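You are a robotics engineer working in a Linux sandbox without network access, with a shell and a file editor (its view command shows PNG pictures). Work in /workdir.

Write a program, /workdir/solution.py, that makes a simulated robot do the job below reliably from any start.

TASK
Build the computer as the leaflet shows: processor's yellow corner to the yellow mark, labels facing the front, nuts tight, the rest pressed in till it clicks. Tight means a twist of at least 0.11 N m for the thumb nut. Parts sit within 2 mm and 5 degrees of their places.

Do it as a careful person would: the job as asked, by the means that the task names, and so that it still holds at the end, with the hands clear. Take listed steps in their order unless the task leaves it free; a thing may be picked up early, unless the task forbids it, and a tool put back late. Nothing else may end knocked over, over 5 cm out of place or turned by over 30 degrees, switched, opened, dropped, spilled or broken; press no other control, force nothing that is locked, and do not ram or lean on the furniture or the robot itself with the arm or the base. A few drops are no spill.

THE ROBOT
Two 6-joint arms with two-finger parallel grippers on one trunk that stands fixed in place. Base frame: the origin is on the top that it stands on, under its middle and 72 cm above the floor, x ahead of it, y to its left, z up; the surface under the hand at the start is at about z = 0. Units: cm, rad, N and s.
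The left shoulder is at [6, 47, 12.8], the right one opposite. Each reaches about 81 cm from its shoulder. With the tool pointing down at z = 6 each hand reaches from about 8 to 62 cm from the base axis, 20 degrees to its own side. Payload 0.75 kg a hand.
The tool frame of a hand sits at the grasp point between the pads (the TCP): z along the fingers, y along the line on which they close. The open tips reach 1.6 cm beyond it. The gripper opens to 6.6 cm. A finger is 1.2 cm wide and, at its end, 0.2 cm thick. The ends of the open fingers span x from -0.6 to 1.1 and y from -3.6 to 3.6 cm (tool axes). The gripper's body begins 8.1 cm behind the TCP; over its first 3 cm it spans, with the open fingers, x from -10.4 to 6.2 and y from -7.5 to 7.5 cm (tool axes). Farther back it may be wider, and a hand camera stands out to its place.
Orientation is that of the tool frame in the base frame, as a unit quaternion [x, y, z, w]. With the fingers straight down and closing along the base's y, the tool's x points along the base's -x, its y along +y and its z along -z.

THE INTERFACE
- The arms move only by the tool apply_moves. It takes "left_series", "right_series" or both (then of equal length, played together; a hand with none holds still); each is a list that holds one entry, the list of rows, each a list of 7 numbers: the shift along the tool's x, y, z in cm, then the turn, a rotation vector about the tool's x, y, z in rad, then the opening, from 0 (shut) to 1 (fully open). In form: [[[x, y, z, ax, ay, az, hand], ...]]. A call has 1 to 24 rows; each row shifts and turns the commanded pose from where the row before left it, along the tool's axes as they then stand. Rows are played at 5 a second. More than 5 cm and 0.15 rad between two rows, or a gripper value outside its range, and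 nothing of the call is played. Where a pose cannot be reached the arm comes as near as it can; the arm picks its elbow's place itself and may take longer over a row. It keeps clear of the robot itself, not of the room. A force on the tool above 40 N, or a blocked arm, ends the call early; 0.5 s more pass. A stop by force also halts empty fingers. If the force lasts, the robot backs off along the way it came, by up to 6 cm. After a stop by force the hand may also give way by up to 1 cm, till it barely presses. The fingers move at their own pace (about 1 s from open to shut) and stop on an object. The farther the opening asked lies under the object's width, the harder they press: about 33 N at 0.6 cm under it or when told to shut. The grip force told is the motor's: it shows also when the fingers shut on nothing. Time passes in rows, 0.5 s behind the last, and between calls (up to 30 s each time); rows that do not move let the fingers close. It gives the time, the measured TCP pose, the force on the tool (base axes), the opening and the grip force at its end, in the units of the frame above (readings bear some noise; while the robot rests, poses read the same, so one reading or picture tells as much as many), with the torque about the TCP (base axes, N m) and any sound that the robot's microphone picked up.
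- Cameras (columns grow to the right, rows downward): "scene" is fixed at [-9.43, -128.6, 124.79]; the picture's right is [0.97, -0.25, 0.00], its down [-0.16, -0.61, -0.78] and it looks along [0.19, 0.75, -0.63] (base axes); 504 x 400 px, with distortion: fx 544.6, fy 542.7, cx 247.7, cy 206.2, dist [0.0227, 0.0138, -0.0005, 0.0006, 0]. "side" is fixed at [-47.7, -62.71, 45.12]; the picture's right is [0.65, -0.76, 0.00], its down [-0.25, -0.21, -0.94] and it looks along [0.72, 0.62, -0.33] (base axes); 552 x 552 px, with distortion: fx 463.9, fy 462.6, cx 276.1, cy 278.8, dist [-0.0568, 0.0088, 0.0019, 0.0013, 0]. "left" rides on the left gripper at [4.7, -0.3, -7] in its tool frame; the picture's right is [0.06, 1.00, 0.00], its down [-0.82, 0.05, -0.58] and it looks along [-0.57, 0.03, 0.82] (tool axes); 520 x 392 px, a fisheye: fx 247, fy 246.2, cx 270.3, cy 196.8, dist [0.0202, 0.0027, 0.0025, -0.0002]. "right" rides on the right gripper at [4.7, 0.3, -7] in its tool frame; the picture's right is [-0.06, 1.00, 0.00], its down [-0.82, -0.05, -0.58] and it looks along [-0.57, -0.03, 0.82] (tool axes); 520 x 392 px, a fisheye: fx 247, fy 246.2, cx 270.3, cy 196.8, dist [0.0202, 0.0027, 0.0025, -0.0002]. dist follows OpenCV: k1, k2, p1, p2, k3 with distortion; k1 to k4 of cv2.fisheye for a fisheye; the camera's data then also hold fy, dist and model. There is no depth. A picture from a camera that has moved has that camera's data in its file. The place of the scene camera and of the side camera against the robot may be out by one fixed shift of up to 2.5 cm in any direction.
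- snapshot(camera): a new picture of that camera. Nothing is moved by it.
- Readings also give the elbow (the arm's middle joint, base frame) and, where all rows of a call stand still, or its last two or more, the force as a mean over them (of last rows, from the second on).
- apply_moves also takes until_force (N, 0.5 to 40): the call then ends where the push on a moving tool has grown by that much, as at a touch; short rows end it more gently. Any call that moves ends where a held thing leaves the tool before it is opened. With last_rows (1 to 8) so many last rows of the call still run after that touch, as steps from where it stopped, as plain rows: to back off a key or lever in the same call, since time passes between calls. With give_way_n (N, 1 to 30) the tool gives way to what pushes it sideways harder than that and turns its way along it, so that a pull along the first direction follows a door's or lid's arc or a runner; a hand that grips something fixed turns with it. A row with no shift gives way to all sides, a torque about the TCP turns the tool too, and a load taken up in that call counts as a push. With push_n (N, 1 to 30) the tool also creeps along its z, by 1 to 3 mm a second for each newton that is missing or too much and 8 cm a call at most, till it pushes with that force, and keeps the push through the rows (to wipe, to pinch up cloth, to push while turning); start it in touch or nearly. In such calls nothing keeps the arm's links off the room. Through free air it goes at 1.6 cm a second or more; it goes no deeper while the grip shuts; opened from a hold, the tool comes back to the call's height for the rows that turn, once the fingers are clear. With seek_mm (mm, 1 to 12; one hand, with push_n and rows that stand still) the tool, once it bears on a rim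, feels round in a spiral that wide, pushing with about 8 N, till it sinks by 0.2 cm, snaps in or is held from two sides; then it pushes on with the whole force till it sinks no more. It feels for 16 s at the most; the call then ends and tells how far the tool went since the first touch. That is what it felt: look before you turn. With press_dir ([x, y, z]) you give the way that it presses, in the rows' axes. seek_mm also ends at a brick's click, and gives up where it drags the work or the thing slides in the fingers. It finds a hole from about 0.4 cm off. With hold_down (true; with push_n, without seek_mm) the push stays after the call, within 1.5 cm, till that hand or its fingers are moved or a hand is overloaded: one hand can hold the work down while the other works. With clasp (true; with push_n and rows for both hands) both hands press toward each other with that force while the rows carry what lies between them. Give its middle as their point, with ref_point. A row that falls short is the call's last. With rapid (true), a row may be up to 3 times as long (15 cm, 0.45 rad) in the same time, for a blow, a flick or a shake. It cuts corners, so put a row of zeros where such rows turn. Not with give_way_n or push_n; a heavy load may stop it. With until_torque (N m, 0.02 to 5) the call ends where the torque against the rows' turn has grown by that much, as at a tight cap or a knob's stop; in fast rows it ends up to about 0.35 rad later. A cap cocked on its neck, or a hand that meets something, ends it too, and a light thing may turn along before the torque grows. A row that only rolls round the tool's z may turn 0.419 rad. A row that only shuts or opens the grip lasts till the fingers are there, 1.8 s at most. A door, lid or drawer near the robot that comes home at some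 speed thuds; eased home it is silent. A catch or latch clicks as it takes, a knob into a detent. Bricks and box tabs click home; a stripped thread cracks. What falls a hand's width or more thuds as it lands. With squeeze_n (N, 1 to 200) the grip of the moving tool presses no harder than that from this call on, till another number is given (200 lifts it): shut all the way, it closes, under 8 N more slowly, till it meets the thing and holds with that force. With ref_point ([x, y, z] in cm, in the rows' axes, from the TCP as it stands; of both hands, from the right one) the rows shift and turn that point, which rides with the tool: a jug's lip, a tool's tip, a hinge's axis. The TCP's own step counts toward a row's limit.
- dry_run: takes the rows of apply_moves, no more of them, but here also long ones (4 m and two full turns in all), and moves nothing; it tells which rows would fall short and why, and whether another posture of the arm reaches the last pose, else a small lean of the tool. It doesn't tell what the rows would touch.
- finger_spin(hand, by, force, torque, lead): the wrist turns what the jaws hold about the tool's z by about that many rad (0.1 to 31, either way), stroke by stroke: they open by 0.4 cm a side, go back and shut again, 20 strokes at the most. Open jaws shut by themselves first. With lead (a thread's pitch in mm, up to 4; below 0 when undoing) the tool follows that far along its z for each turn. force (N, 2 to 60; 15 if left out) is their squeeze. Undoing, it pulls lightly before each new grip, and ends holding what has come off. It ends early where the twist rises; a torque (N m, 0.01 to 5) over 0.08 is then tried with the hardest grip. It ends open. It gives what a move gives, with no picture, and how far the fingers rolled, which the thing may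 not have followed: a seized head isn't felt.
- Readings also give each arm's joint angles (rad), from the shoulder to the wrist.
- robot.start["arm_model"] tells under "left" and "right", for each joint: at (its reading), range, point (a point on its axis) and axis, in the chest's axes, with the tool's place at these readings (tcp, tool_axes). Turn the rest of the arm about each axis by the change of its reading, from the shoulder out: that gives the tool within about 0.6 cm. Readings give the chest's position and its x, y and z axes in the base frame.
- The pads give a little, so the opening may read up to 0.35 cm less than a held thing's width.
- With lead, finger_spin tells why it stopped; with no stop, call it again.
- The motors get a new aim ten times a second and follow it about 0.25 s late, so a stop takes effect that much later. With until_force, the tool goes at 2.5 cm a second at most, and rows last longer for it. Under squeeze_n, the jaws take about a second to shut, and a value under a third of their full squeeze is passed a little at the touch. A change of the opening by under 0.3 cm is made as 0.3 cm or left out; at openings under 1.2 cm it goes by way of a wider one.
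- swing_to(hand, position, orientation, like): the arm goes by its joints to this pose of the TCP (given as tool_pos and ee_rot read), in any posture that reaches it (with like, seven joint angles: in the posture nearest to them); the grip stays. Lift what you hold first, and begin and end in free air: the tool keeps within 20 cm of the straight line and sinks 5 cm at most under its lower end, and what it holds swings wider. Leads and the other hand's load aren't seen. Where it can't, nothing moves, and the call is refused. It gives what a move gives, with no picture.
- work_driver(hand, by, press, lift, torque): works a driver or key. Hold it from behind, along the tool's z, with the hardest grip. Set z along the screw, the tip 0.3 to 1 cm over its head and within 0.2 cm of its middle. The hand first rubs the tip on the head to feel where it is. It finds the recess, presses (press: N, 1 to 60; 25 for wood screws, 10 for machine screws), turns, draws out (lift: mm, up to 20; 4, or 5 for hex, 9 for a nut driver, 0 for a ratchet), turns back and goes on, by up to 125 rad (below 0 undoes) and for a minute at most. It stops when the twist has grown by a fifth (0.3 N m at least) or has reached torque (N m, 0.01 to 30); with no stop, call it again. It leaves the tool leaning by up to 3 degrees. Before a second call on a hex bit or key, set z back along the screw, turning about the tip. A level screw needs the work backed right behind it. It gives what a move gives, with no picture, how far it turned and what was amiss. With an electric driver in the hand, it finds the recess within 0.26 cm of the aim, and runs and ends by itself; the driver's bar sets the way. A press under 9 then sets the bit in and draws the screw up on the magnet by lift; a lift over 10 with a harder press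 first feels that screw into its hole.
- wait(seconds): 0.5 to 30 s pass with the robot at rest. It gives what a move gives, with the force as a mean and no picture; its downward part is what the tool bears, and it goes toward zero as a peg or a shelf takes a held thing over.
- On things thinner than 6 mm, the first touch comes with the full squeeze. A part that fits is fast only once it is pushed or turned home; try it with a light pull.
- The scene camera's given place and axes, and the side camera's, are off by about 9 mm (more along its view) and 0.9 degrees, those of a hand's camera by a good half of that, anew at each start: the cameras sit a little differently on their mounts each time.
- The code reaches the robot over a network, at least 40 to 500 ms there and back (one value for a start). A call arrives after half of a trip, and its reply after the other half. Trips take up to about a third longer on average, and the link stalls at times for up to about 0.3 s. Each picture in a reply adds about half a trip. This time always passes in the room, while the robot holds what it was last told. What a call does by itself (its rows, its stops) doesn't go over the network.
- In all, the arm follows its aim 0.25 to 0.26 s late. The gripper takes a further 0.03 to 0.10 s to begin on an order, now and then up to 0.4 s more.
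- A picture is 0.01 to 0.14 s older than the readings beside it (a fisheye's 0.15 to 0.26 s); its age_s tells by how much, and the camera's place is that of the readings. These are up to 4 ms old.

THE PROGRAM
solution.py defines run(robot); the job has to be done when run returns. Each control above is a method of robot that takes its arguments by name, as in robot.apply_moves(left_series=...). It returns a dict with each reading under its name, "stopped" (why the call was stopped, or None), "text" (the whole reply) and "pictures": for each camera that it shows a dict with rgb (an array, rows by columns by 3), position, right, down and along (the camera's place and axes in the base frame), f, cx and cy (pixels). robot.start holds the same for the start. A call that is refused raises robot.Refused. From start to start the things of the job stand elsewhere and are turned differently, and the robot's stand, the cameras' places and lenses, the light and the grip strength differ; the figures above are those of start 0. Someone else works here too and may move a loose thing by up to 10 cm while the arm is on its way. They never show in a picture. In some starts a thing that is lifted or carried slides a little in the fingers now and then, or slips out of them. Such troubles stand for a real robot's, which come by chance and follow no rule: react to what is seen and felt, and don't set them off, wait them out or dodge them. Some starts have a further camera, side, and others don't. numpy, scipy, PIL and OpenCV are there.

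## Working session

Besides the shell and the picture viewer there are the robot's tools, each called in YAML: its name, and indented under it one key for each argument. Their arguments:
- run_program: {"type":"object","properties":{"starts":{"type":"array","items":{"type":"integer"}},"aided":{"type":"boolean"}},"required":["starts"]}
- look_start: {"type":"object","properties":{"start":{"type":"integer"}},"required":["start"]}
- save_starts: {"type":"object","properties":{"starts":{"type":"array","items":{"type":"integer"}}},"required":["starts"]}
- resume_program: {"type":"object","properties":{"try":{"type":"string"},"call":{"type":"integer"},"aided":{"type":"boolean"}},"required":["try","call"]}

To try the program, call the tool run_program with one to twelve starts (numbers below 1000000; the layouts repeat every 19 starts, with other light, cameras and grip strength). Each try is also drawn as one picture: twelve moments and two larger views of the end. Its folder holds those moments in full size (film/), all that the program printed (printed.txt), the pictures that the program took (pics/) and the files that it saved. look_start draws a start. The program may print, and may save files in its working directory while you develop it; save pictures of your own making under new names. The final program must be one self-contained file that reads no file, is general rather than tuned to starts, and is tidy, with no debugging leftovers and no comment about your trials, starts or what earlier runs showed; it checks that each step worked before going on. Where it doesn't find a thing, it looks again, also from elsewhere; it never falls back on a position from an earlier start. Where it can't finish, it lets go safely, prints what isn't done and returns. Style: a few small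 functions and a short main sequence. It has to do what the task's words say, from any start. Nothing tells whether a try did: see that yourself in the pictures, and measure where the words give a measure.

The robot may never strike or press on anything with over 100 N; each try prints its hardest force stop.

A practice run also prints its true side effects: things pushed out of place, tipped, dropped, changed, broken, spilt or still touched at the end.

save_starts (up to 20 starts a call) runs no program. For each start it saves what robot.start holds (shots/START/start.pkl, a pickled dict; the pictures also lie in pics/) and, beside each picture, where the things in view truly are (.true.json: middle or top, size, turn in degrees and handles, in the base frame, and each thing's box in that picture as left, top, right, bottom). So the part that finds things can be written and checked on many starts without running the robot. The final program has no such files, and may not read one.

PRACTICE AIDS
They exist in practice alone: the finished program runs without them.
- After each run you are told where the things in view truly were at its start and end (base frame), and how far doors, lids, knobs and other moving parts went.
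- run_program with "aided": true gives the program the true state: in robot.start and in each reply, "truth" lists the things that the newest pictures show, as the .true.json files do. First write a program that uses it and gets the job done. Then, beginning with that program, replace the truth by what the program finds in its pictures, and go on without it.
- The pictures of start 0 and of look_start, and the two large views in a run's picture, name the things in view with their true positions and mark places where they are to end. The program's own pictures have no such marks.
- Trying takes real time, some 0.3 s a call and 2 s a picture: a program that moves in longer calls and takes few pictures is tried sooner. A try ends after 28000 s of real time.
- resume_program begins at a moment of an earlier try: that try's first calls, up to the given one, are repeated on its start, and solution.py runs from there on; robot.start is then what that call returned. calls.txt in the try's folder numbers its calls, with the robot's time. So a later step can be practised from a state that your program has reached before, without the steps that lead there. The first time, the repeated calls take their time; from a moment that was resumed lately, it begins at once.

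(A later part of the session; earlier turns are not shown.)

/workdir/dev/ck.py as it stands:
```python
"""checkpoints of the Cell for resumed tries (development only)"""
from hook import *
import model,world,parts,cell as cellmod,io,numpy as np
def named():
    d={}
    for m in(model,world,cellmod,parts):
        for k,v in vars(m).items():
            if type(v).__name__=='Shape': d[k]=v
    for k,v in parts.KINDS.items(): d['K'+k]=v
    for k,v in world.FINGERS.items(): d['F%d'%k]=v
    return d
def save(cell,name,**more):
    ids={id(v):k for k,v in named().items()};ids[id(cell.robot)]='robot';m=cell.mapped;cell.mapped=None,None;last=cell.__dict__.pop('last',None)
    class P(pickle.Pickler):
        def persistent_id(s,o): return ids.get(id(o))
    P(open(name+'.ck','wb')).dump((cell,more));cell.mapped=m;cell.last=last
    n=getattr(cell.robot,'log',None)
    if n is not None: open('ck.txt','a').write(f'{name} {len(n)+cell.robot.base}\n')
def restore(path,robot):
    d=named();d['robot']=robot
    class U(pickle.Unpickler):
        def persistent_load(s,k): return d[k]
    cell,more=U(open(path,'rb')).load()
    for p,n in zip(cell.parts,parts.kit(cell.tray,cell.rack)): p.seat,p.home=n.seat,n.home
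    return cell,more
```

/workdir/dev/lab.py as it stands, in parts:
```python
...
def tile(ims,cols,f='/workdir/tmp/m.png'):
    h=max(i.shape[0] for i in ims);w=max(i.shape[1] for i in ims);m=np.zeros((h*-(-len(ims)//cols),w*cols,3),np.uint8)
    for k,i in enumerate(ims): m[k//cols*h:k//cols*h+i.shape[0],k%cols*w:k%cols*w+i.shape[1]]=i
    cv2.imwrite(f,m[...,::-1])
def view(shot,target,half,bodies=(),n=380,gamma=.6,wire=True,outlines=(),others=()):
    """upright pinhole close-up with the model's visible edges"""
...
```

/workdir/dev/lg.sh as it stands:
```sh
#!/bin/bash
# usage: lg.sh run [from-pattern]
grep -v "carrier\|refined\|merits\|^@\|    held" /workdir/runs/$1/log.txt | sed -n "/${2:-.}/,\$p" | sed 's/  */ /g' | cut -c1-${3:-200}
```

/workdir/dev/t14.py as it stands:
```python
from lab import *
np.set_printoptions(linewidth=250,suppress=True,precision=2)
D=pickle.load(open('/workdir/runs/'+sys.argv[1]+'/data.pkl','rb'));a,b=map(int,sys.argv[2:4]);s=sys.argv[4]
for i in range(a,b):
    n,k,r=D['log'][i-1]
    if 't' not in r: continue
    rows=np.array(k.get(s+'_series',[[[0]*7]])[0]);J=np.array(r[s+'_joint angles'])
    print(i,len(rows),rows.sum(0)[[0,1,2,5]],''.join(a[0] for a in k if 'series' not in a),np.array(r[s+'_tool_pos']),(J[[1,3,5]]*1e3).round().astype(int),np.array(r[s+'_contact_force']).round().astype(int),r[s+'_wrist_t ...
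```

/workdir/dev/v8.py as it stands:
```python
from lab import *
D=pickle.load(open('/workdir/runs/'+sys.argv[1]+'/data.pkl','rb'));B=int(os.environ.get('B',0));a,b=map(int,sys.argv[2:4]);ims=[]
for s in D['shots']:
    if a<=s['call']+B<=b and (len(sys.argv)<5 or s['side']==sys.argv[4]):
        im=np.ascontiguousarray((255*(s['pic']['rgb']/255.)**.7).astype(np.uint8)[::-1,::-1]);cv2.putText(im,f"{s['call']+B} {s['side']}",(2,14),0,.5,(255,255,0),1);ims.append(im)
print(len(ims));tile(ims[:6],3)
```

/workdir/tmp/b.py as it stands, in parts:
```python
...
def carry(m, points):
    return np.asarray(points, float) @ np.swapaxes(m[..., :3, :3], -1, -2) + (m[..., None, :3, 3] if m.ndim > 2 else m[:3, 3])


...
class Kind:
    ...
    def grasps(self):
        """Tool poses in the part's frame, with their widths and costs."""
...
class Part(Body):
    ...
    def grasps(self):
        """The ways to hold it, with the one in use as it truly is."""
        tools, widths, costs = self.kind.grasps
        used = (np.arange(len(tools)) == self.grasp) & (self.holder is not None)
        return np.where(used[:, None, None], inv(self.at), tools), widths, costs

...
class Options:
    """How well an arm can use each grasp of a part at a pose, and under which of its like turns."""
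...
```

View /workdir/runs/052_start29/film.png

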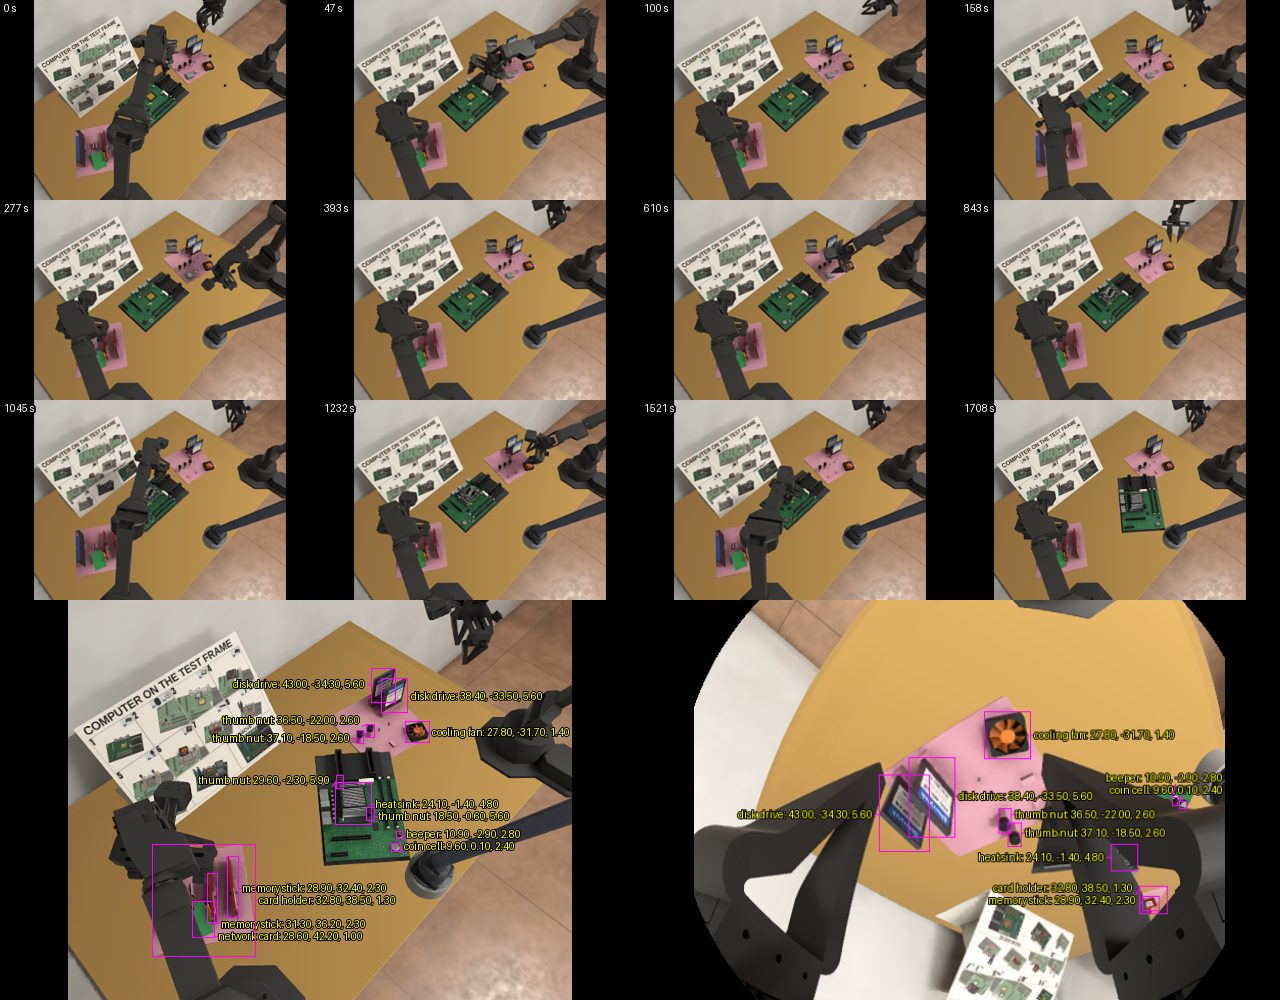

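```bash
cd /workdir/dev; python t14.py 052_start29 640 722 left 2>&1 | cut -c1-150
```

```text
640 1 [0 0 0 0]  [33.41 22.26  9.58] [   5 2255  860] [0 0 0] 0.01 6.6 
641 24 [-9.95  5.88  6.29  1.98]  [32.42  8.99 10.14] [ 394 1450 1278] [-7 10 -2] 0.03 6.6 
642 2 [0. 0. 0. 0.]  [32.47  8.99 10.15] [ 394 1450 1278] [-7 10 -2] 0.02 6.6 
643 1 [0 0 0 0] s [32.47  8.98 10.16] [ 394 1449 1278] [-6  9 -2] 0.05 6.6 
645 3 [-0.06 -0.2  -0.16 -0.  ]  [32.49  8.98 10.16] [ 396 1449 1278] [ 0 -1  1] 0.04 2.7 
646 14 [ 0.    0.    0.   -5.34]  [32.43  9.06 10.15] [ 396 1447 1285] [-1  0  0] -0.05 2.7 
647 2 [-0.1   0.32 -0.11  0.03]  [32.29  9.04  9.73] [ 396 1463 1267] [  8 -12   0] 0.06 2.7 
648 2 [ 0.15 -0.01 -0.14 -0.01]  [32.37  8.96  9.77] [ 389 1471 1250] [  9 -14   0] -0.06 2.7 
649 3 [ 0.02 -0.18  0.39  0.  ]  [32.37  8.9   9.73] [ 389 1473 1243] [ 2 -4 -2] -0.02 2.7 
650 1 [ 0.    0.    0.   -0.02]  [32.41  8.93  9.74] [ 389 1475 1243] [ 6 -8  0] -0.05 2.7 
651 3 [-0.31  0.23  2.21  0.02]  [32.31  9.02  8.27] [ 405 1499 1210] [ 0 -1  5] 0.03 2.7 
652 2 [ 0.37 -0.13 -1.51 -0.  ]  [32.29  9.02  8.27] [ 403 1503 1206] [ 2 -3 -5] -0.02 2.7 
653 2 [ 0.06  0.   -0.19 -0.01]  [32.29  9.03  8.39] [ 401 1501 1210] [ 1 -3 -6] -0.02 2.7 
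654 3 [-0.26 -0.01  0.72  0.  ] s [32.34  9.05  8.48] [ 401 1499 1211] [ 3 -5  0] 0.0 1.67 
655 2 [-0.23  0.04  0.58 -0.  ]  [32.33  9.03  8.47] [ 400 1499 1210] [ 6 -9  8] 0.02 1.67 
656 15 [0.   0.   0.   5.68] u [32.19  8.98  8.37] [ 400 1503 1206] [ 2 -5  3] 0.06 1.67 
657 2 [ 0.1   0.16 -0.36 -0.01]  [32.2   8.98  8.37] [ 400 1504 1204] [  8 -11   5] -0.07 1.67 
658 3 [ 0.01 -0.    0.    0.  ]  [32.25  9.1   8.36] [ 398 1504 1206] [ 3 -5  0] 0.03 2.67 
659 15 [ 0.    0.    0.   -5.69]  [32.21  9.08  8.38] [ 398 1504 1208] [-1  0 -1] 0.0 2.67 
660 3 [ 0. -0.  0.  0.] s [32.23  9.09  8.38] [ 398 1506 1206] [ 4 -5  3] -0.01 1.64 
661 2 [-0.29  0.01  0.57 -0.01]  [32.23  9.09  8.38] [ 396 1508 1203] [-1  2  3] 0.01 1.67 
662 15 [0.   0.   0.   5.71] u [32.13  9.04  8.3 ] [ 398 1510 1201] [ 3 -5  7] 0.02 1.67 
663 2 [ 0.15  0.15 -0.5  -0.01]  [32.14  9.05  8.3 ] [ 396 1510 1201] [-4  4 -1] -0.02 1.67 
664 3 [ 0.01 -0.03  0.    0.  ]  [32.14  9.05  8.3 ] [ 396 1510 1201] [ 4 -7  1] -0.02 2.67 
665 15 [ 0.   0.   0.  -5.7]  [32.14  9.07  8.3 ] [ 396 1510 1201] [ 4 -5  1] 0.01 2.67 
666 2 [ 0.26 -0.05  0.31  0.03]  [32.32  9.1   8.25] [ 400 1506 1203] [-6  9  0] 0.04 2.67 
667 2 [ 0.07  0.06 -0.05  0.01]  [32.39  8.98  8.31] [ 408 1492 1215] [-6  9 -1] 0.05 2.67 
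668 3 [-0.08 -0.11 -0.29 -0.  ] s [32.28  8.97  8.31] [ 408 1491 1218] [0 0 0] -0.01 1.67 
669 2 [-0.22  0.19  0.56  0.  ]  [32.27  8.96  8.31] [ 408 1491 1218] [0 1 2] 0.04 1.67 
670 15 [0.   0.   0.   5.67] u [32.27  8.93  8.23] [ 410 1492 1216] [-1  1  3] 0.02 1.64 
671 2 [ 0.22  0.05 -0.56 -0.  ]  [32.27  8.94  8.23] [ 410 1491 1216] [-4  7 -2] 0.04 1.64 
672 3 [ 0.01 -0.   -0.    0.  ]  [32.25  8.92  8.24] [ 410 1491 1218] [ 2 -5  1] -0.06 2.64 
673 15 [ 0.   0.   0.  -5.7]  [32.25  8.95  8.34] [ 410 1487 1225] [-2  2  0] -0.08 2.64 
674 3 [ 0. -0. -0.  0.] s [32.26  8.94  8.35] [ 410 1487 1223] [ 0 -1  2] -0.04 1.64 
675 2 [-0.2   0.09  0.46  0.  ]  [32.26  8.94  8.34] [ 410 1487 1223] [-1  2  2] 0.03 1.64 
676 15 [0.  0.  0.  5.7] u [32.26  8.92  8.3 ] [ 412 1487 1223] [0 1 4] 0.07 1.67 
677 2 [ 0.2   0.05 -0.53 -0.01]  [32.26  8.92  8.3 ] [ 414 1485 1227] [-4  6  0] -0.04 1.67 
678 3 [ 0.01  0.   -0.    0.  ]  [32.24  8.9   8.31] [ 414 1484 1227] [ 0 -1  0] 0.01 2.67 
679 15 [ 0.    0.    0.   -5.69]  [32.28  8.93  8.45] [ 414 1478 1234] [ 1 -2  0] 0.05 2.67 
680 3 [ 0. -0. -0.  0.] s [32.32  8.84  8.45] [ 414 1478 1230] [0 2 0] 0.01 1.64 
681 2 [-0.1   0.04  0.43  0.01]  [32.32  8.84  8.44] [ 414 1478 1230] [0 1 2] 0.02 1.64 
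682 15 [0.   0.   0.   5.69] u [32.34  8.86  8.38] [ 414 1480 1229] [ 0 -2  1] 0.04 1.67 
683 2 [ 0.19  0.01 -0.51 -0.  ]  [32.34  8.87  8.38] [ 415 1478 1230] [-4  6 -6] -0.01 1.67 
684 3 [ 0.01 -0.   -0.    0.  ]  [32.36  8.91  8.39] [ 415 1478 1232] [ 2 -2 -1] 0.01 2.67 
685 15 [ 0.   0.   0.  -5.7]  [32.37  8.84  8.52] [ 415 1475 1236] [-1  0  1] 0.0 2.67 
686 2 [-0.3  -0.08 -0.12  0.02]  [32.28  8.96  8.04] [ 414 1492 1216] [  8 -13  -1] -0.01 2.67 
687 3 [0.14 0.09 0.31 0.  ] s [32.26  8.93  8.04] [ 410 1497 1208] [ 3 -4  0] 0.0 1.67 
688 2 [-0.1   0.09  0.55  0.  ]  [32.27  8.93  8.03] [ 410 1499 1206] [ 4 -7  6] -0.05 1.67 
689 15 [0.   0.   0.   5.68] u [32.26  8.94  7.94] [ 408 1504 1199] [ 4 -5  2] 0.03 1.67 
690 2 [ 0.19  0.07 -0.41 -0.01]  [32.26  8.94  7.94] [ 408 1504 1197] [ 5 -7  2] 0.01 1.67 
691 3 [ 0. -0. -0.  0.]  [32.32  8.86  7.97] [ 408 1506 1192] [ 5 -8  1] -0.04 2.67 
692 15 [ 0.   0.   0.  -5.7]  [32.28  8.82  8.  ] [ 407 1506 1190] [-1  0 -2] 0.01 2.67 
693 2 [ 0.23  0.   -0.64  0.03]  [32.32  8.86  8.07] [ 407 1503 1196] [-1  2 -6] 0.05 2.67 
694 2 [-0.1  -0.02 -0.07 -0.  ]  [32.33  8.9   8.15] [ 407 1501 1199] [ 1  0 -5] 0.01 2.67 
695 3 [-0.16 -0.06  0.4  -0.  ] s [32.28  8.9   8.17] [ 405 1501 1201] [ 6 -8  2] -0.02 1.67 
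696 2 [-0.22  0.13  0.6   0.  ]  [32.28  8.9   8.17] [ 405 1503 1201] [ 6 -8  7] 0.09 1.67 
697 15 [0.   0.   0.   5.68] u [32.78  8.67  8.27] [ 403 1503 1176] [ 3 -5 -4] 0.02 0.74 
698 2 [ 0.72 -0.14 -0.6  -0.  ]  [32.93  8.58  8.37] [ 403 1499 1173] [ 3 -4  2] 0.08 0.0  2 (left hand): the held thing left the tool; 
699 3 [ 0.09  0.05 -0.13  0.  ]  [32.91  8.61  8.37] [ 403 1499 1176] [ 0  0 -1] 0.02 2.7 
700 15 [ 0.    0.    0.   -5.68]  [33.43  9.73  8.3 ] [ 401 1504 1201] [-4 10  6] -0.38 2.73 
701 3 [-0.73  0.8   0.94 -0.  ]  [33.2   9.75  8.13] [ 405 1504 1206] [3 5 8] -0.11 2.64 
702 3 [0.41 1.05 0.04 0.01]  [33.18  9.73  8.11] [ 405 1503 1206] [-2 16  6] -0.18 2.64 
703 3 [0.39 1.03 0.03 0.02]  [31.77  8.5   7.79] [ 412 1503 1196] [5 2 5] 0.02 2.76 
704 2 [-0.24 -0.65 -1.11 -0.  ]  [31.73  8.62  7.79] [ 412 1504 1199] [ 5 -4 -4] -0.01 2.76 
705 2 [-0.15 -0.63 -0.25 -0.01]  [31.76  8.62  7.98] [ 405 1508 1194] [  8 -12  -2] 0.03 2.7 
706 2 [ 0.17 -0.71 -0.18 -0.01]  [31.97  8.49  8.25] [ 405 1501 1194] [-1  2 -5] 0.02 2.7 
707 2 [-0.86 -0.24  1.35 -0.  ]  [32.21  9.03  8.04] [ 403 1508 1199] [ 2 -2  3] 0.01 2.7 
708 3 [ 0.27  0.09 -0.6   0.  ] s [32.07  9.34  7.99] [ 403 1510 1213] [-4  8 -1] -0.04 0.31 
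709 3 [ 0.05  0.02 -0.12  0.  ]  [32.15  9.18  8.09] [ 403 1506 1210] [-3  5 -2] -0.02 2.7 
710 2 [ 0.26 -0.25  0.3  -0.  ]  [32.32  8.91  8.16] [ 405 1503 1199] [-6 10 -1] 0.0 2.7 
711 3 [-0.08  0.14 -0.35  0.  ] s [32.25  8.77  8.16] [ 407 1501 1197] [ 0  0 -1] 0.0 1.52 
712 3 [-0.02  0.03 -0.07  0.  ]  [32.27  8.78  8.17] [ 405 1501 1197] [ 2 -5  0] -0.03 2.73 
713 2 [-0.43 -0.04  0.32 -0.01]  [32.26  8.94  8.14] [ 405 1503 1203] [ 4 -6  1] -0.03 2.73 
714 3 [ 0.28  0.06 -0.25  0.  ] s [32.26  9.43  8.05] [ 405 1508 1216] [-2  5 -2] 0.02 0.0  3 (left hand): the held thing left the tool; 
715 3 [ 0.06  0.01 -0.05  0.  ]  [32.19  9.39  8.05] [ 405 1506 1218] [-4  6 -2] -0.02 2.7 
716 2 [0.53 0.09 0.31 0.  ]  [32.08  8.98  7.99] [ 407 1504 1206] [-6  9  0] 0.03 2.7 
717 2 [ 0.07 -0.44 -0.76 -0.01]  [32.38  8.97  8.07] [ 407 1503 1201] [-1  2 -2] 0.0 2.7 
718 3 [-0.21  0.16  0.47  0.  ] s [32.18  9.05  8.04] [ 407 1503 1208] [-1  0  2] -0.07 1.21 
719 3 [-0.04  0.03  0.09  0.  ]  [32.32  8.87  8.05] [ 407 1504 1194] [-2  4 -1] 0.03 2.73 
720 3 [-0.01  0.01  0.02  0.  ] s [32.32  8.87  8.05] [ 407 1504 1194] [ 0 -1  0] 0.01 2.73 
721 4 [ 0.39 -0.15 -4.31  0.  ]  [32.35  8.88 11.26] [ 375 1442 1290] [ 1 -1 -6] 0.0 2.73 
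```

```bash
cd /workdir; dev/lg.sh 052_start30 "^thumb" 330 | cut -c1-330 | awk '/^fan/{exit} 1'; cat runs/052_start30/ck.txt | tr '\n' ';'
```

```text
thumb nut r 0.4 tilt 10 
 lined 2 [0.05 0. 0.03] [ 0. -0.2 -0. ]
 entered [-0.04 -0.01 0.49] 0N [-0.03 0. 0.49] 4N [-0.03 0. 0.49] 8N [-0.03 0. 0.48] 
 lean 3.0 j3 0.75
 0 2.8 -0.05 1 2.8 -0.12 2 2.8 0.09 3 2.8 -0.04 4 2.8 -0.28 5 2.8 -0.02 6 1.4 0.23 twists [0.07 0.15 0.16 0.18 0.12 0.14 0.11 0.13 0.18] 1.66
 twists [0.18 0.06 0.08 0.16 0.22 0.22 0.15 0.15 0.13] 1.66
thumb nut r 1.3 tilt 20 
 lined 2 [-0.03 0.01 0.02] [ 0.2 0.1 -0. ]
 entered [0.01 0.07 0.41] 0N [0.01 0.07 0.41] 4N [0.01 0.07 0.4 ] 8N [0.01 0.06 0.4 ] 
 lean 0.1 j3 1.45
 0 2.8 -0.18 1 2.8 -0.16 2 2.8 -0.11 3 2.8 -0.15 4 2.8 -0.14 5 2.9 -0.12 6 2.8 -0.07!! the thumb nut was missed [None, None]
 lean 0.1 j3 1.46
!! the thumb nut was missed [None, None]
 lean 0.1 j3 1.46
!! the thumb nut was missed [None, None]
 moved [ 1.73 -1.75 0.04 0. -0. 0. ] 0.77
!! the thumb nut was not found [None, None]
!! the thumb nut was not found [None, None]
thumb nut r 0.0 tilt 0 
 lined 1 [0.05 0.03 0.06] [ 0.7 -0. -0.1]
 entered [-0.1 -0.02 0.4 ] 0N [-0.09 -0.02 0.39] 4N [-0.09 -0.02 0.39] 8N [-0.09 -0.01 0.38] 
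 lean 0.1 j3 1.08
 0 2.8 0.05 1 2.8 0.02 2 2.8 0.04 3 2.8 0.08 4 2.8 -0.02 5 2.8 -0.00 6 2.5 0.05 twists [0.06 0.09 0.16 0.18 0.15 0.17 0.14 0.09 0.12] 1.66
 twists [0.2 0.22 0.09 0.09 0.14 0.15 0.23 0.21 0.12] 1.63
thumb nut r 5.0 tilt 50 relay
 blocked [0.18 0.19 0.19] [-0.13 0.1 0.19] None
thumb nut l 0.1 tilt 0 
 lined 3 [-0.05 0.02 -0.07] [-0.4 0.1 -0. ]
 entered [ 0.02 -0.01 0.65] 0N [-0.03 0.02 0.57] 4N [-0.01 0.04 0.41] 4N [-0.01 0.04 0.41] 8N [-0.02 0.05 0.4 ] 
 lean 3.0 j3 1.15
 0 2.8 -0.19 1 2.9 -0.07 2 2.8 -0.03 3 2.8 0.04 4 2.8 0.08 5 2.8 0.19 6 1.2 0.24 twists [0.11 0.15 0.2 0.2 0.25 0.19 0.21 0.17 0.17] 1.66
 twists [0.23 0.13 0.13 0.06 0.16 0.26 0.23 0.2 0.09] 1.66
survey 85;over0 151;let0 159;in0 174;over1 240;let1 244;in1 258;over2 295;let2 301;in2 310;over3 351;let3 360;in3 394;over4 441;let4 448;in4 536;over5 580;let5 587;trouble5 656;trouble5b 690;trouble5c 716;trouble5d 842;trouble5e 984;end5 984;over6 1025;let6 1032;in6 1115;over7 1201;let7 1209;in7 1296;over8 1330;let8 1339;in8 1339;over9 1379;let9 1391;in9 1391;over10 1432;let10 1446;in10 1446;over11 1509;let11 1516;in11 1516;over12 1560;let12 1570;in12 1570;over13 1610;let13 1629;in13 1629;over14 1670;let14 1687;in14 1687;
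```

```bash
cd /workdir; dev/lg.sh 052_start31 . 250 | tail -12; cat runs/052_start31/ck.txt | tr '\n' ';'; grep -h " 5 2\.[0-9] " runs/04[2-9]*/log.txt runs/05*/log.txt | sed 's/twists.*//; s/  */ /g' | awk '{print $(NF-5),$(NF-4),$(NF-2),$(NF-1)}' | tr '\n' ';'; dev/lg.sh 052_start32 "^fan" 250 | cut -c1-250
```

```text
 entered [-0.04 0. 0.81] 0N [-0.03 0. 0.52] 0N [-0.03 0.02 0.44] 4N [-0.02 0.01 0.45] 8N [-0.02 0.03 0.45] 
 ## off left [ 0.71 0.99 -0.13] [21.03 7.36 -2.57 17.62 22.08 20.67]
 lean 0.1 j3 1.44
 0 2.8 0.03 1 2.8 0.03 2 2.8 0.17 3 2.8 0.26 4 2.8 0.30 5 2.8 -0.21 6 2.4 -0.20 twists [0.03 0.1 0.14 0.14 0.17 0.16 0.14 0.11 0.13] 1.64
 twists [0.22 0.21 0.13 0.1 0.17 0.2 0.12 0.13 0.01] 1.67
thumb nut r 0.2 tilt 10 
 lined 3 [-0.04 -0. 0.06] [ 0. -0.1 0.3]
 entered [ 0.02 -0.02 0.46] 0N [ 0.03 -0.02 0.46] 4N [ 0.03 -0.02 0.46] 8N [ 0.02 -0.01 0.47] 
 lean 3.0 j3 0.99
 0 2.8 -0.10 1 2.8 -0.13 2 2.8 0.05 3 2.8 -0.26 4 2.8 -0.03 5 2.8 -0.18 6 1.6 -0.21 twists [0.04 0.11 0.1 0.11 0.14 0.17 0.19 0.12 0.08] 1.64
 twists [0.06 0.14 0.15 0.11 0.08 0.09 0.15 0.21 0.23] 1.64
thumb nut r 6.2 tilt 60 relay
survey 87;over0 162;let0 169;in0 169;over1 237;let1 241;in1 254;over2 307;let2 314;in2 322;over3 363;let3 370;in3 378;over4 437;let4 444;in4 534;over5 603;let5 611;in5 696;over6 751;let6 758;in6 845;end7 881;thumb nut missed [None,;5 2.8 6 1.0;5 2.8 6 1.7;1.16] [ -0.08 1.34];5 2.9 6 0.9;5 2.8 6 1.0;5 2.8 6 1.3;5 2.8 6 2.3;5 2.8 6 1.0;5 2.8 6 1.7;6 2.8 7 -2.7;5 2.8 6 1.5;5 2.8 6 1.0;5 2.8 6 0.7;5 2.8 6 1.4;5 2.8 6 0.9;5 2.8 6 2.7;5 2.8 6 1.2;[-0.97 0.4 0.04 1.17;5 2.8 6 1.4;thumb nut missed [None,;5 2.8 6 2.5;5 2.8 6 1.2;5 2.8 6 1.2;5 2.8 6 2.4;5 2.8 6 1.6;5 2.8 6 1.1;5 2.9 6 1.9;5 2.8 6 1.4;5 2.8 6 1.4;fan r 1.6 tilt 10 
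 lined 2 [ 0.02 -0.02 0.06] [-0. -0.2 0.1]
 entered [-0.11 0.04 0.16] 0N [-0.08 -0. 0.2 ] 4N [-0.05 0.02 0.18] 8N [-0.05 0.02 0.15] 12N [-0.05 0.01 0.13] 16N [-0.06 -0. 0.13] 20N [-0.08 0.01 0.03] CLICK 
memory stick l 0.0 tilt 0 
 lined 3 [-0.03 -0.05 0.16] [-0. 0.3 0.1]
 entered [-0.1 0.02 0.96] 0N [-0.11 0.01 0.94] 4N [-0.11 0.01 0.85] 8N [-0.11 0.02 0.45] 8N [-0.11 0.02 0.43] 12N [-0.08 0. 0.38] 16N [-0.08 0. 0.37] 20N [-0.08 -0.02 0.32] 24N [-0.08 0. 0.17] 24N [-0.07 0. 0.17] 28N [-0.09 -0.02 0.05] 28N [-0.06 -0.
 after [-0.03 -0.11 0.19 -1.5 -0.02 0.33]
 0N [ 0. -0.05 0.37] 4N [-0.01 -0.05 0.37] 8N [-0.02 -0.04 0.36] 12N [-0.01 -0.05 0.36] 16N [-0.01 -0.03 0.34] 20N [-0.01 -0.03 0.33] 24N [ 0.03 -0.05 0.03] CLICK 
memory stick l 0.4 tilt 0 
 lined 3 [-0.01 0.01 0.04] [0.1 0.1 0.4]
 entered [-0.2 0.01 1.18] entered [0. 0.01 1.02] 0N [-0.05 -0.02 0.94] 4N [-0.07 0.01 0.62] 4N [-0.07 0. 0.57] 8N [-0.04 -0.01 0.46] 8N [-0.04 0.03 0.34] 8N [-0.02 0.02 0.33] 12N [-0.02 -0. 0.02] CLICK 
!! no way to hold the network card [None, None]
!! no way to hold the network card [None, None]
!! no way to hold the network card [None, None]
!! no way to hold the network card [None, None]
!! no way to hold the network card [None, None]
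graphics card l 0.1 tilt 0 
 lined 1 [ 0.01 -0.03 -0.06] [0.3 0.3 0. ]
 entered [-0.02 0.02 0.52] 0N [-0.02 -0. 0.4 ] 0N [-0.01 -0. 0.22] 0N [ 0.04 -0.03 0.2 ] 4N [ 0.04 -0.01 0.15] 8N [ 0.05 -0.02 0.13] 12N [ 0.03 -0.02 0.02] CLICK 
drive r 0.0 tilt 0 
 ## off left [1.26 0.03 0.31] [ 13.81 0.39 -12.97 -1.07 0.15 35.16]
 lined 3 [ 0.01 0.01 -0.03] [ 0.1 0.2 -0.1]
 entered [0.04 0.05 2.25] 0N [-0.08 0.03 2.12] 0N [ 0.08 -0.07 2.03] 4N [ 0.01 -0.03 1.54] 4N [-0.02 -0.02 1.16] 4N [-0.01 0.01 0.96] 4N [-0.02 -0.03 0.68] 4N [ 0. -0.01 0.68] 8N [-0.03 -0.06 0.49] 8N [-0.01 -0.09 0.15] 8N [ 0.02 -0.06 0.14] 12N [ 0.
drive r 0.0 tilt 0 
 lined 3 [-0.03 -0.05 0.01] [0.1 0.4 0.4]
 entered [-0.05 0.04 2.07] 0N [0.07 0.08 2.08] 4N [-0.03 0.03 1.8 ] 4N [-0.05 0.04 1.5 ] 4N [-0.07 0.03 1.4 ] 8N [-0.1 0. 1.08] 8N [-0.08 0.06 0.47] 8N [-0.07 0. 0.19] 8N [-0.05 0.01 0.19] 12N [-0.01 0.01 0.15] 16N [-0. 0.02 0.02] CLICK 
```

View /workdir/runs/052_start32/film.png

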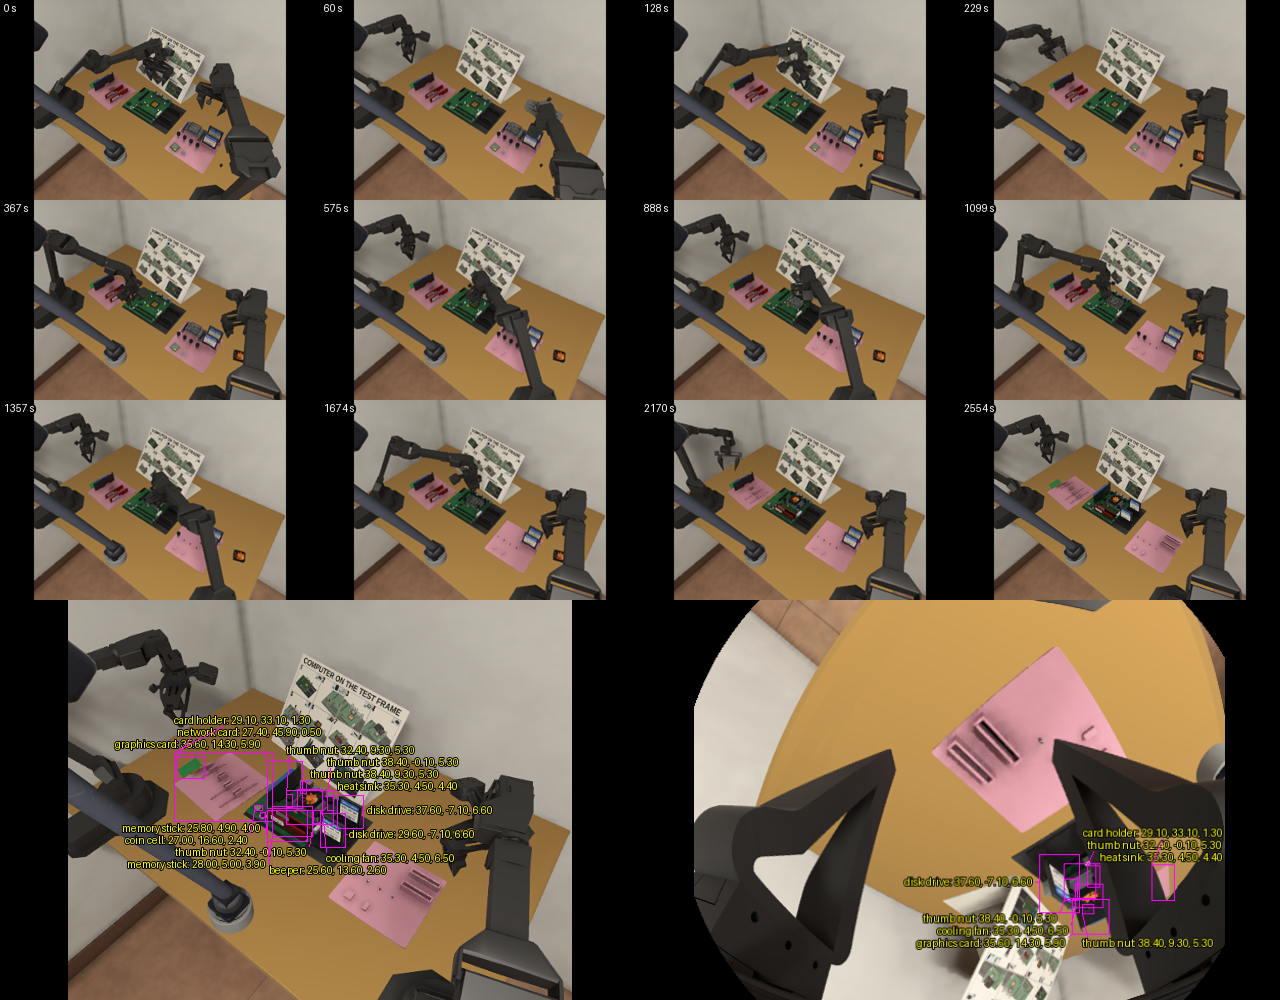

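```bash
cd /workdir/dev; cat > t25.py <<'E'
from t15 import *
def rest(run,n):
    cell,more=ck.restore(f'/workdir/runs/{run}/{n}.ck',None);cell.stand.shape=STAND
    for p in cell.parts: p.kind=KINDS[p.name];p.__dict__.setdefault('setbacks',0)
    return cell,more
if __name__=='__main__':
  for n in ('trouble11','in14'):
    cell,more=rest('052_start32',n);part=cell.parts[11]
    print(n,part.at.round(2))
    for arm in cell.arms:
        o=Options(cell,arm,part,part.at,4,0);f=np.flatnonzero(np.isfinite(o.cost));print(arm.side,[(i,part.kind.grasps[1][i],o.cost[i].round(1)) for i in f])
        o=Options(cell,arm,part,cell.board.at@part.seat,2.8,.3);print(' place',arm.side,np.sort(o.cost)[:5])
    if n=='trouble11':
        S=more['last'][0];tile([view(s,carry(part.at,part.shape.middle),8,[part,cell.rack,cell.parts[12]],n=480) for s in S],2)
  cell,more=rest('052_start31','end7');print([(a.side,a.read,a.aim,a.bias) for a in cell.arms]);print(cell.parts[7].at,cell.parts[7].holder)
E
python t25.py; tail -5 ../runs/052_start31/log.txt | cut -c1-200;  python t14.py 052_start31 868 882 right | cut -c1-160
```

```text
trouble11 [[ 0.93  0.22  0.3  26.46]
 [-0.27 -0.15  0.95 43.  ]
 [ 0.25 -0.96 -0.08  1.38]
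 [ 0.    0.    0.    1.  ]]
left []
 place left [0. 0. 0. 0. 0.]
right []
 place right [inf inf inf inf inf]
in14 [[ 0.93  0.22  0.29 26.45]
 [-0.26 -0.14  0.95 43.05]
 [ 0.26 -0.96 -0.07  1.4 ]
 [ 0.    0.    0.    1.  ]]
left [(np.int64(258), np.float64(5.58), np.float64(2.6)), (np.int64(259), np.float64(5.58), np.float64(1.4)), (np.int64(260), np.float64(5.58), np.float64(0.7)), (np.int64(261), np.float64(5.58), np.float64(0.5)), (np.int64(262), np.float64(5.58), np.float64(0.7)), (np.int64(263), np.float64(5.58), np.float64(2.5)), (np.int64(285), np.float64(5.58), np.float64(0.8)), (np.int64(286), np.float64(5.58), np.float64(1.1)), (np.int64(287), np.float64(5.58), np.float64(1.7)), (np.int64(288), np.float64(5.58), np.float64(3.0)), (np.int64(289), np.float64(5.58), np.float64(5.7)), (np.int64(308), np.float64(5.58), np.float64(2.6)), (np.int64(309), np.float64(5.58), np.float64(1.4)), (np.int64(310), np.float64(5.58), np.float64(0.7)), (np.int64(311), np.float64(5.58), np.float64(0.3)), (np.int64(312), np.float64(5.58), np.float64(0.3)), (np.int64(313), np.float64(5.58), np.float64(1.0)), (np.int64(335), np.float64(5.58), np.float64(0.8)), (np.int64(336), np.float64(5.58), np.float64(1.0)), (np.int64(337), np.float64(5.58), np.float64(1.7)), (np.int64(338), np.float64(5.58), np.float64(3.0)), (np.int64(339), np.float64(5.58), np.float64(4.0)), (np.int64(358), np.float64(5.58), np.float64(18.8)), (np.int64(359), np.float64(5.58), np.float64(10.7)), (np.int64(360), np.float64(5.58), np.float64(6.3)), (np.int64(361), np.float64(5.58), np.float64(5.9)), (np.int64(362), np.float64(5.58), np.float64(9.3)), (np.int64(363), np.float64(5.58), np.float64(11.5)), (np.int64(364), np.float64(5.58), np.float64(12.4)), (np.int64(389), np.float64(5.58), np.float64(6.5)), (np.int64(390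), np.float64(5.58), np.float64(10.6)), (np.int64(391), np.float64(5.58), np.float64(13.5)), (np.int64(392), np.float64(5.58), np.float64(15.0)), (np.int64(393), np.float64(5.58), np.float64(15.0)), (np.int64(414), np.float64(5.58), np.float64(18.7)), (np.int64(415), np.float64(5.58), np.float64(1.7)), (np.int64(416), np.float64(5.58), np.float64(0.9)), (np.int64(417), np.float64(5.58), np.float64(0.5)), (np.int64(418), np.float64(5.58), np.float64(0.4)), (np.int64(419), np.float64(5.58), np.float64(0.6)), (np.int64(420), np.float64(5.58), np.float64(1.6)), (np.int64(445), np.float64(5.58), np.float64(1.1)), (np.int64(446), np.float64(5.58), np.float64(1.7)), (np.int64(447), np.float64(5.58), np.float64(2.5)), (np.int64(448), np.float64(5.58), np.float64(4.0)), (np.int64(449), np.float64(5.58), np.float64(6.2)), (np.int64(524), np.float64(4.86), np.float64(18.6)), (np.int64(525), np.float64(4.86), np.float64(13.4)), (np.int64(526), np.float64(4.86), np.float64(13.0)), (np.int64(527), np.float64(4.86), np.float64(17.0)), (np.int64(554), np.float64(4.86), np.float64(18.1))]
 place left [0.   0.   0.09 0.09 0.1 ]
right []
 place right [inf inf inf inf inf]
[('left', array([-1.34,   nan,   nan,   nan,   nan,   nan]), array([-1.35,  1.04,  0.39,  0.04,  2.01,  2.55]), array([ 0.01,  0.  ,  0.  , -0.  , -0.  ,  0.02])), ('right', array([ 0.35, -0.48,  1.98, -0.05,  1.68, -0.53]), array([ 0.34, -0.47,  1.97, -0.05,  1.67, -0.53]), array([-0.01,  0.  , -0.01, -0.  ,  0.01,  0.  ]))]
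[[-0.71  0.7  -0.   15.96]
 [-0.7  -0.71  0.    0.96]
 [ 0.    0.    1.    0.11]
 [ 0.    0.    0.    1.  ]] None
    refined ['38/55', '43/68']
thumb nut r 6.2 tilt 60 relay
    refined ['45/70', '44/69', '63/82']
    straddle 0.12 [-0.01 -0.01  0.03]    held 53 80 [ 0.02 -0.16  3.21] [ 0.16 -0.12  0.05]
@end7 881
869 24 [ 1.97 23.27  5.71 -3.16]  [15.58 -0.21 22.15] [ 246 1578 1306] [ 9 12  1] 0.14 1.67 
870 8 [14.22 -0.18  8.89  0.02]  [15.13 -0.11  6.61] [ 494 1789 1131] [2 1 4] 0.32 1.67 
871 3 [ 1.77 -0.14  0.68  0.01]  [15.29 -0.16  4.85] [ 534 1796 1117] [2 2 4] 0.27 1.67 
872 3 [1.   0.09 0.43 0.  ]  [15.29 -0.24  4.22] [ 543 1803 1107] [-2 -5 12] 0.05 1.67 
873 3 [-0.56 -0.12 -0.16 -0.01]  [15.32 -0.29  3.78] [ 552 1803 1103] [ 0 -2  2] 0.13 3.47 
874 4 [-0.38  0.21 -3.83 -0.  ]  [17.47 -2.28  5.31] [ 503 1822 1154] [ 7 11 -6] -0.26 3.47 
875 22 [ 24.09   5.17 -30.83   1.57]  [ 25.85 -40.74  24.21] [-475 1981 1674] [6 3 2] 0.04 3.47 
876 1 [0 0 0 0]  [ 25.83 -40.79  24.21] [-476 1981 1674] [8 2 4] 0.05 3.47 
877 1 [0 0 0 0]  [ 25.76 -40.83  24.18] [-476 1983 1674] [4 2 2] 0.06 3.47 
878 1 [0 0 0 0]  [ 25.74 -40.84  24.17] [-476 1984 1674] [5 1 2] 0.04 3.47 
879 1 [0 0 0 0] s [ 25.74 -40.84  24.17] [-478 1984 1674] [5 1 2] 0.04 3.47 
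881 1 [0 0 0 0]  [ 25.71 -40.86  24.16] [-478 1984 1674] [5 2 1] 0.02 3.47 
```

View /workdir/tmp/m.png

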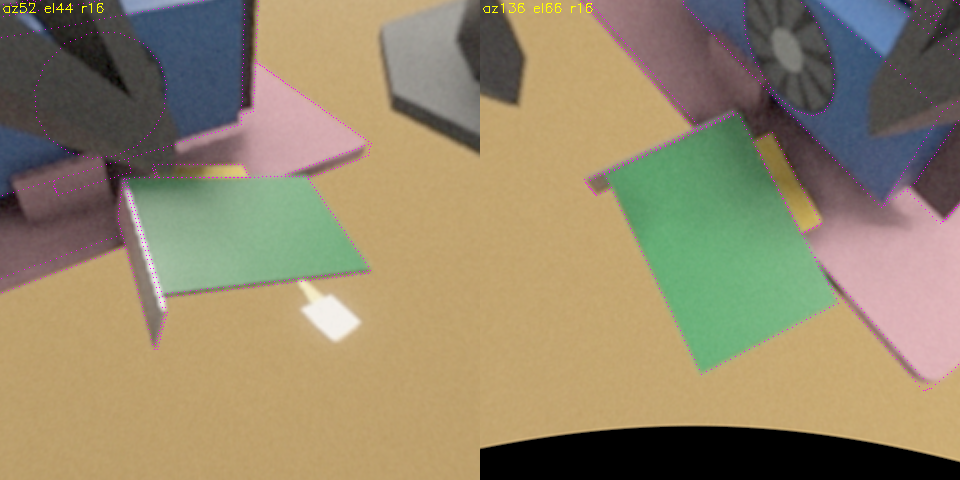

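```bash
cd /workdir/dev; python t14.py 052_start29 392 440 right | cut -c1-160; python v8.py 052_start29 395 420 right
```

```text
392 3 [ 0.17  0.26 -0.39 -0.01]  [ 35.9  -45.3    6.26] [ 332 1906 1536] [-1 -1 -2] 0.05 3.41 
393 16 [ 1.33 -2.64  3.9   1.68]  [ 30.87 -41.08   4.86] [-251 2615  698] [ 8 -4 -2] 0.27 3.41 
394 3 [0.05 0.19 0.08 0.  ]  [ 30.88 -41.08   4.86] [-251 2615  695] [ 2 -2  1] 0.18 6.6 
395 1 [0 0 0 0] s [ 30.88 -41.08   4.86] [-251 2616  695] [ 2 -1 -1] 0.16 6.6 
397 3 [0.01 0.04 0.02 0.  ]  [ 30.88 -41.08   4.86] [-251 2616  695] [-1  2  0] -0.11 3.41 
398 3 [-0.7  -0.11  2.12  0.02]  [ 31.11 -40.49   2.92] [-166 2621  635] [0 0 2] 0.03 3.41 
399 2 [ 1.01  0.32 -0.75 -0.01]  [ 31.46 -40.61   3.38] [-175 2609  644] [ 0  0 -7] -0.17 3.41 
400 2 [-0.51 -0.37  0.25 -0.  ]  [ 31.38 -40.48   3.41] [-178 2616  641] [ 6 -2  0] 0.15 3.41 
401 2 [-0.59 -0.05  0.48  0.01]  [ 30.99 -40.38   2.91] [-166 2620  639] [1 1 0] -0.21 3.41 
402 2 [ 1.15  0.38 -0.77 -0.02]  [ 31.44 -40.53   3.51] [-182 2613  642] [ 2  0 -6] 0.0 3.41 
403 2 [-1.09 -0.29  0.67  0.02]  [ 31.12 -40.49   3.01] [-166 2618  642] [1 1 3] -0.03 3.41 
404 2 [-0.07 -0.03  1.27 -0.  ]  [ 31.34 -40.16   2.18] [-129 2623  602] [-11 -10  24] 0.14 3.25 
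405 2 [ 0.62  0.23 -0.01 -0.01]  [ 31.35 -40.15   2.18] [-129 2623  602] [-25  -8  27] -0.12 3.25 
406 2 [ 0.16  0.03  0.09 -0.01]  [ 31.41 -40.1    2.22] [-129 2623  602] [-1  1  2] -0.03 3.35  2 (right hand): the force on the tool passed 
407 2 [ 0.06 -0.   -0.03 -0.  ]  [ 31.4  -40.1    2.22] [-131 2623  602] [0 0 2] -0.08 3.38 
408 4 [ 0.76  0.09 -3.84 -0.01]  [ 30.73 -41.56   5.44] [-271 2606  735] [ 0  1 -7] -0.22 3.41 
409 3 [-0.32 -0.14  0.19  0.  ]  [ 30.81 -41.63   5.56] [-271 2601  744] [ 1 -2  3] 0.25 6.6 
410 24 [ 0.45 -6.61 -1.08 -1.91]  [ 26.19 -41.61   7.3 ] [-372 2494  986] [1 1 4] -0.06 6.6 
411 24 [-4.33  0.53  1.34 -2.48]  [ 28.23 -37.81   5.37] [-243 2615  857] [0 0 5] -0.22 6.6 
412 6 [-1.66 -0.97 -0.44 -0.42]  [ 28.28 -35.76   5.22] [-215 2635  836] [2 2 3] -0.25 6.6 
413 1 [0 0 0 0] s [ 28.26 -35.77   5.21] [-215 2635  834] [1 2 4] -0.27 6.6 
415 24 [10.53 -8.54  0.72  0.92]  [ 33.28 -41.98   8.16] [-171 2279  979] [1 1 5] 0.08 6.6 
416 3 [0.41 0.15 2.42 0.  ]  [ 33.12 -42.02   5.67] [-126 2330  881] [1 1 5] 0.06 6.6 
417 1 [0 0 0 0] s [ 33.09 -42.03   5.64] [-124 2332  881] [1 0 4] 0.09 6.6 
419 3 [-0.09 -0.07 -0.27 -0.  ]  [ 33.04 -42.07   5.57] [-124 2334  880] [-2 -1 -1] -0.05 2.7 
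420 24 [ 0.21  0.57 -0.46  2.87]  [ 31.15 -40.03   6.02] [-293 2545  686] [ 8  0 -1] 0.2 2.7 
421 9 [-1.25 -0.44  0.89  0.98]  [ 30.43 -40.62   4.68] [-325 2653  546] [ 8 -1 -2] 0.26 2.7 
422 3 [ 0.07 -0.01  0.02 -0.  ]  [ 30.42 -40.62   4.67] [-325 2653  546] [ 1  0 -1] -0.02 6.6 
423 1 [0 0 0 0] s [ 30.42 -40.62   4.67] [-325 2653  546] [0 1 0] 0.0 6.6 
425 3 [ 0.01 -0.    0.   -0.  ]  [ 30.42 -40.62   4.67] [-325 2653  546] [2 0 0] 0.01 2.7 
426 3 [-0.62 -0.12  2.25  0.01]  [ 30.74 -40.16   2.66] [-225 2662  478] [-2 -2  5] 0.24 2.7 
427 2 [ 1.19  0.28 -0.66 -0.02]  [ 31.15 -40.08   3.13] [-239 2656  469] [-1  0 -6] -0.06 2.7 
428 2 [-0.42 -0.05  1.45  0.01]  [ 31.37 -39.82   2.06] [-183 2655  436] [-5 -2  3] 0.19 2.7 
429 2 [-0.85 -0.26  0.32  0.  ]  [ 31.37 -39.8    1.89] [-180 2660  426] [ 0 -4 12] 0.18 2.67 
430 2 [0.49 0.26 0.03 0.  ]  [ 31.39 -39.81   1.89] [-178 2658  426] [-16  -3  14] -0.31 2.64 
431 2 [-0.29 -0.02  0.11 -0.  ]  [ 31.39 -39.82   1.87] [-178 2658  424] [-16  -6  23] 0.01 2.6 
432 2 [ 0.35 -0.02 -0.45  0.  ]  [ 31.39 -39.79   1.9 ] [-180 2658  426] [0 0 1] -0.06 2.67 
433 3 [-0.01 -0.01 -0.01 -0.  ]  [ 31.39 -39.8    1.91] [-180 2658  426] [1 0 0] 0.0 1.64 
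434 6 [ 2.56 -0.62 -3.89 -0.01]  [ 31.56 -39.57   6.1 ] [-325 2595  585] [ 2 -1 -7] -0.15 1.64 
435 1 [0 0 0 0] s [ 31.58 -39.57   6.13] [-325 2595  585] [ 1  0 -8] -0.15 1.64 
437 24 [ 5.38 -1.15 -6.98 -1.83]  [ 30.3  -36.92  14.49] [-403 2293 1093] [ 2  1 -7] -0.13 1.64 
438 24 [-5.35  4.94 -2.19 -2.18]  [ 25.43 -28.27  19.21] [-262 2040 1475] [1 0 5] 0.14 1.64 
439 15 [-5.67 -2.64 23.71 -0.74]  [17.83 -5.04  6.28] [ 367 2217 1038] [1 1 4] 0.25 1.64 
3
```

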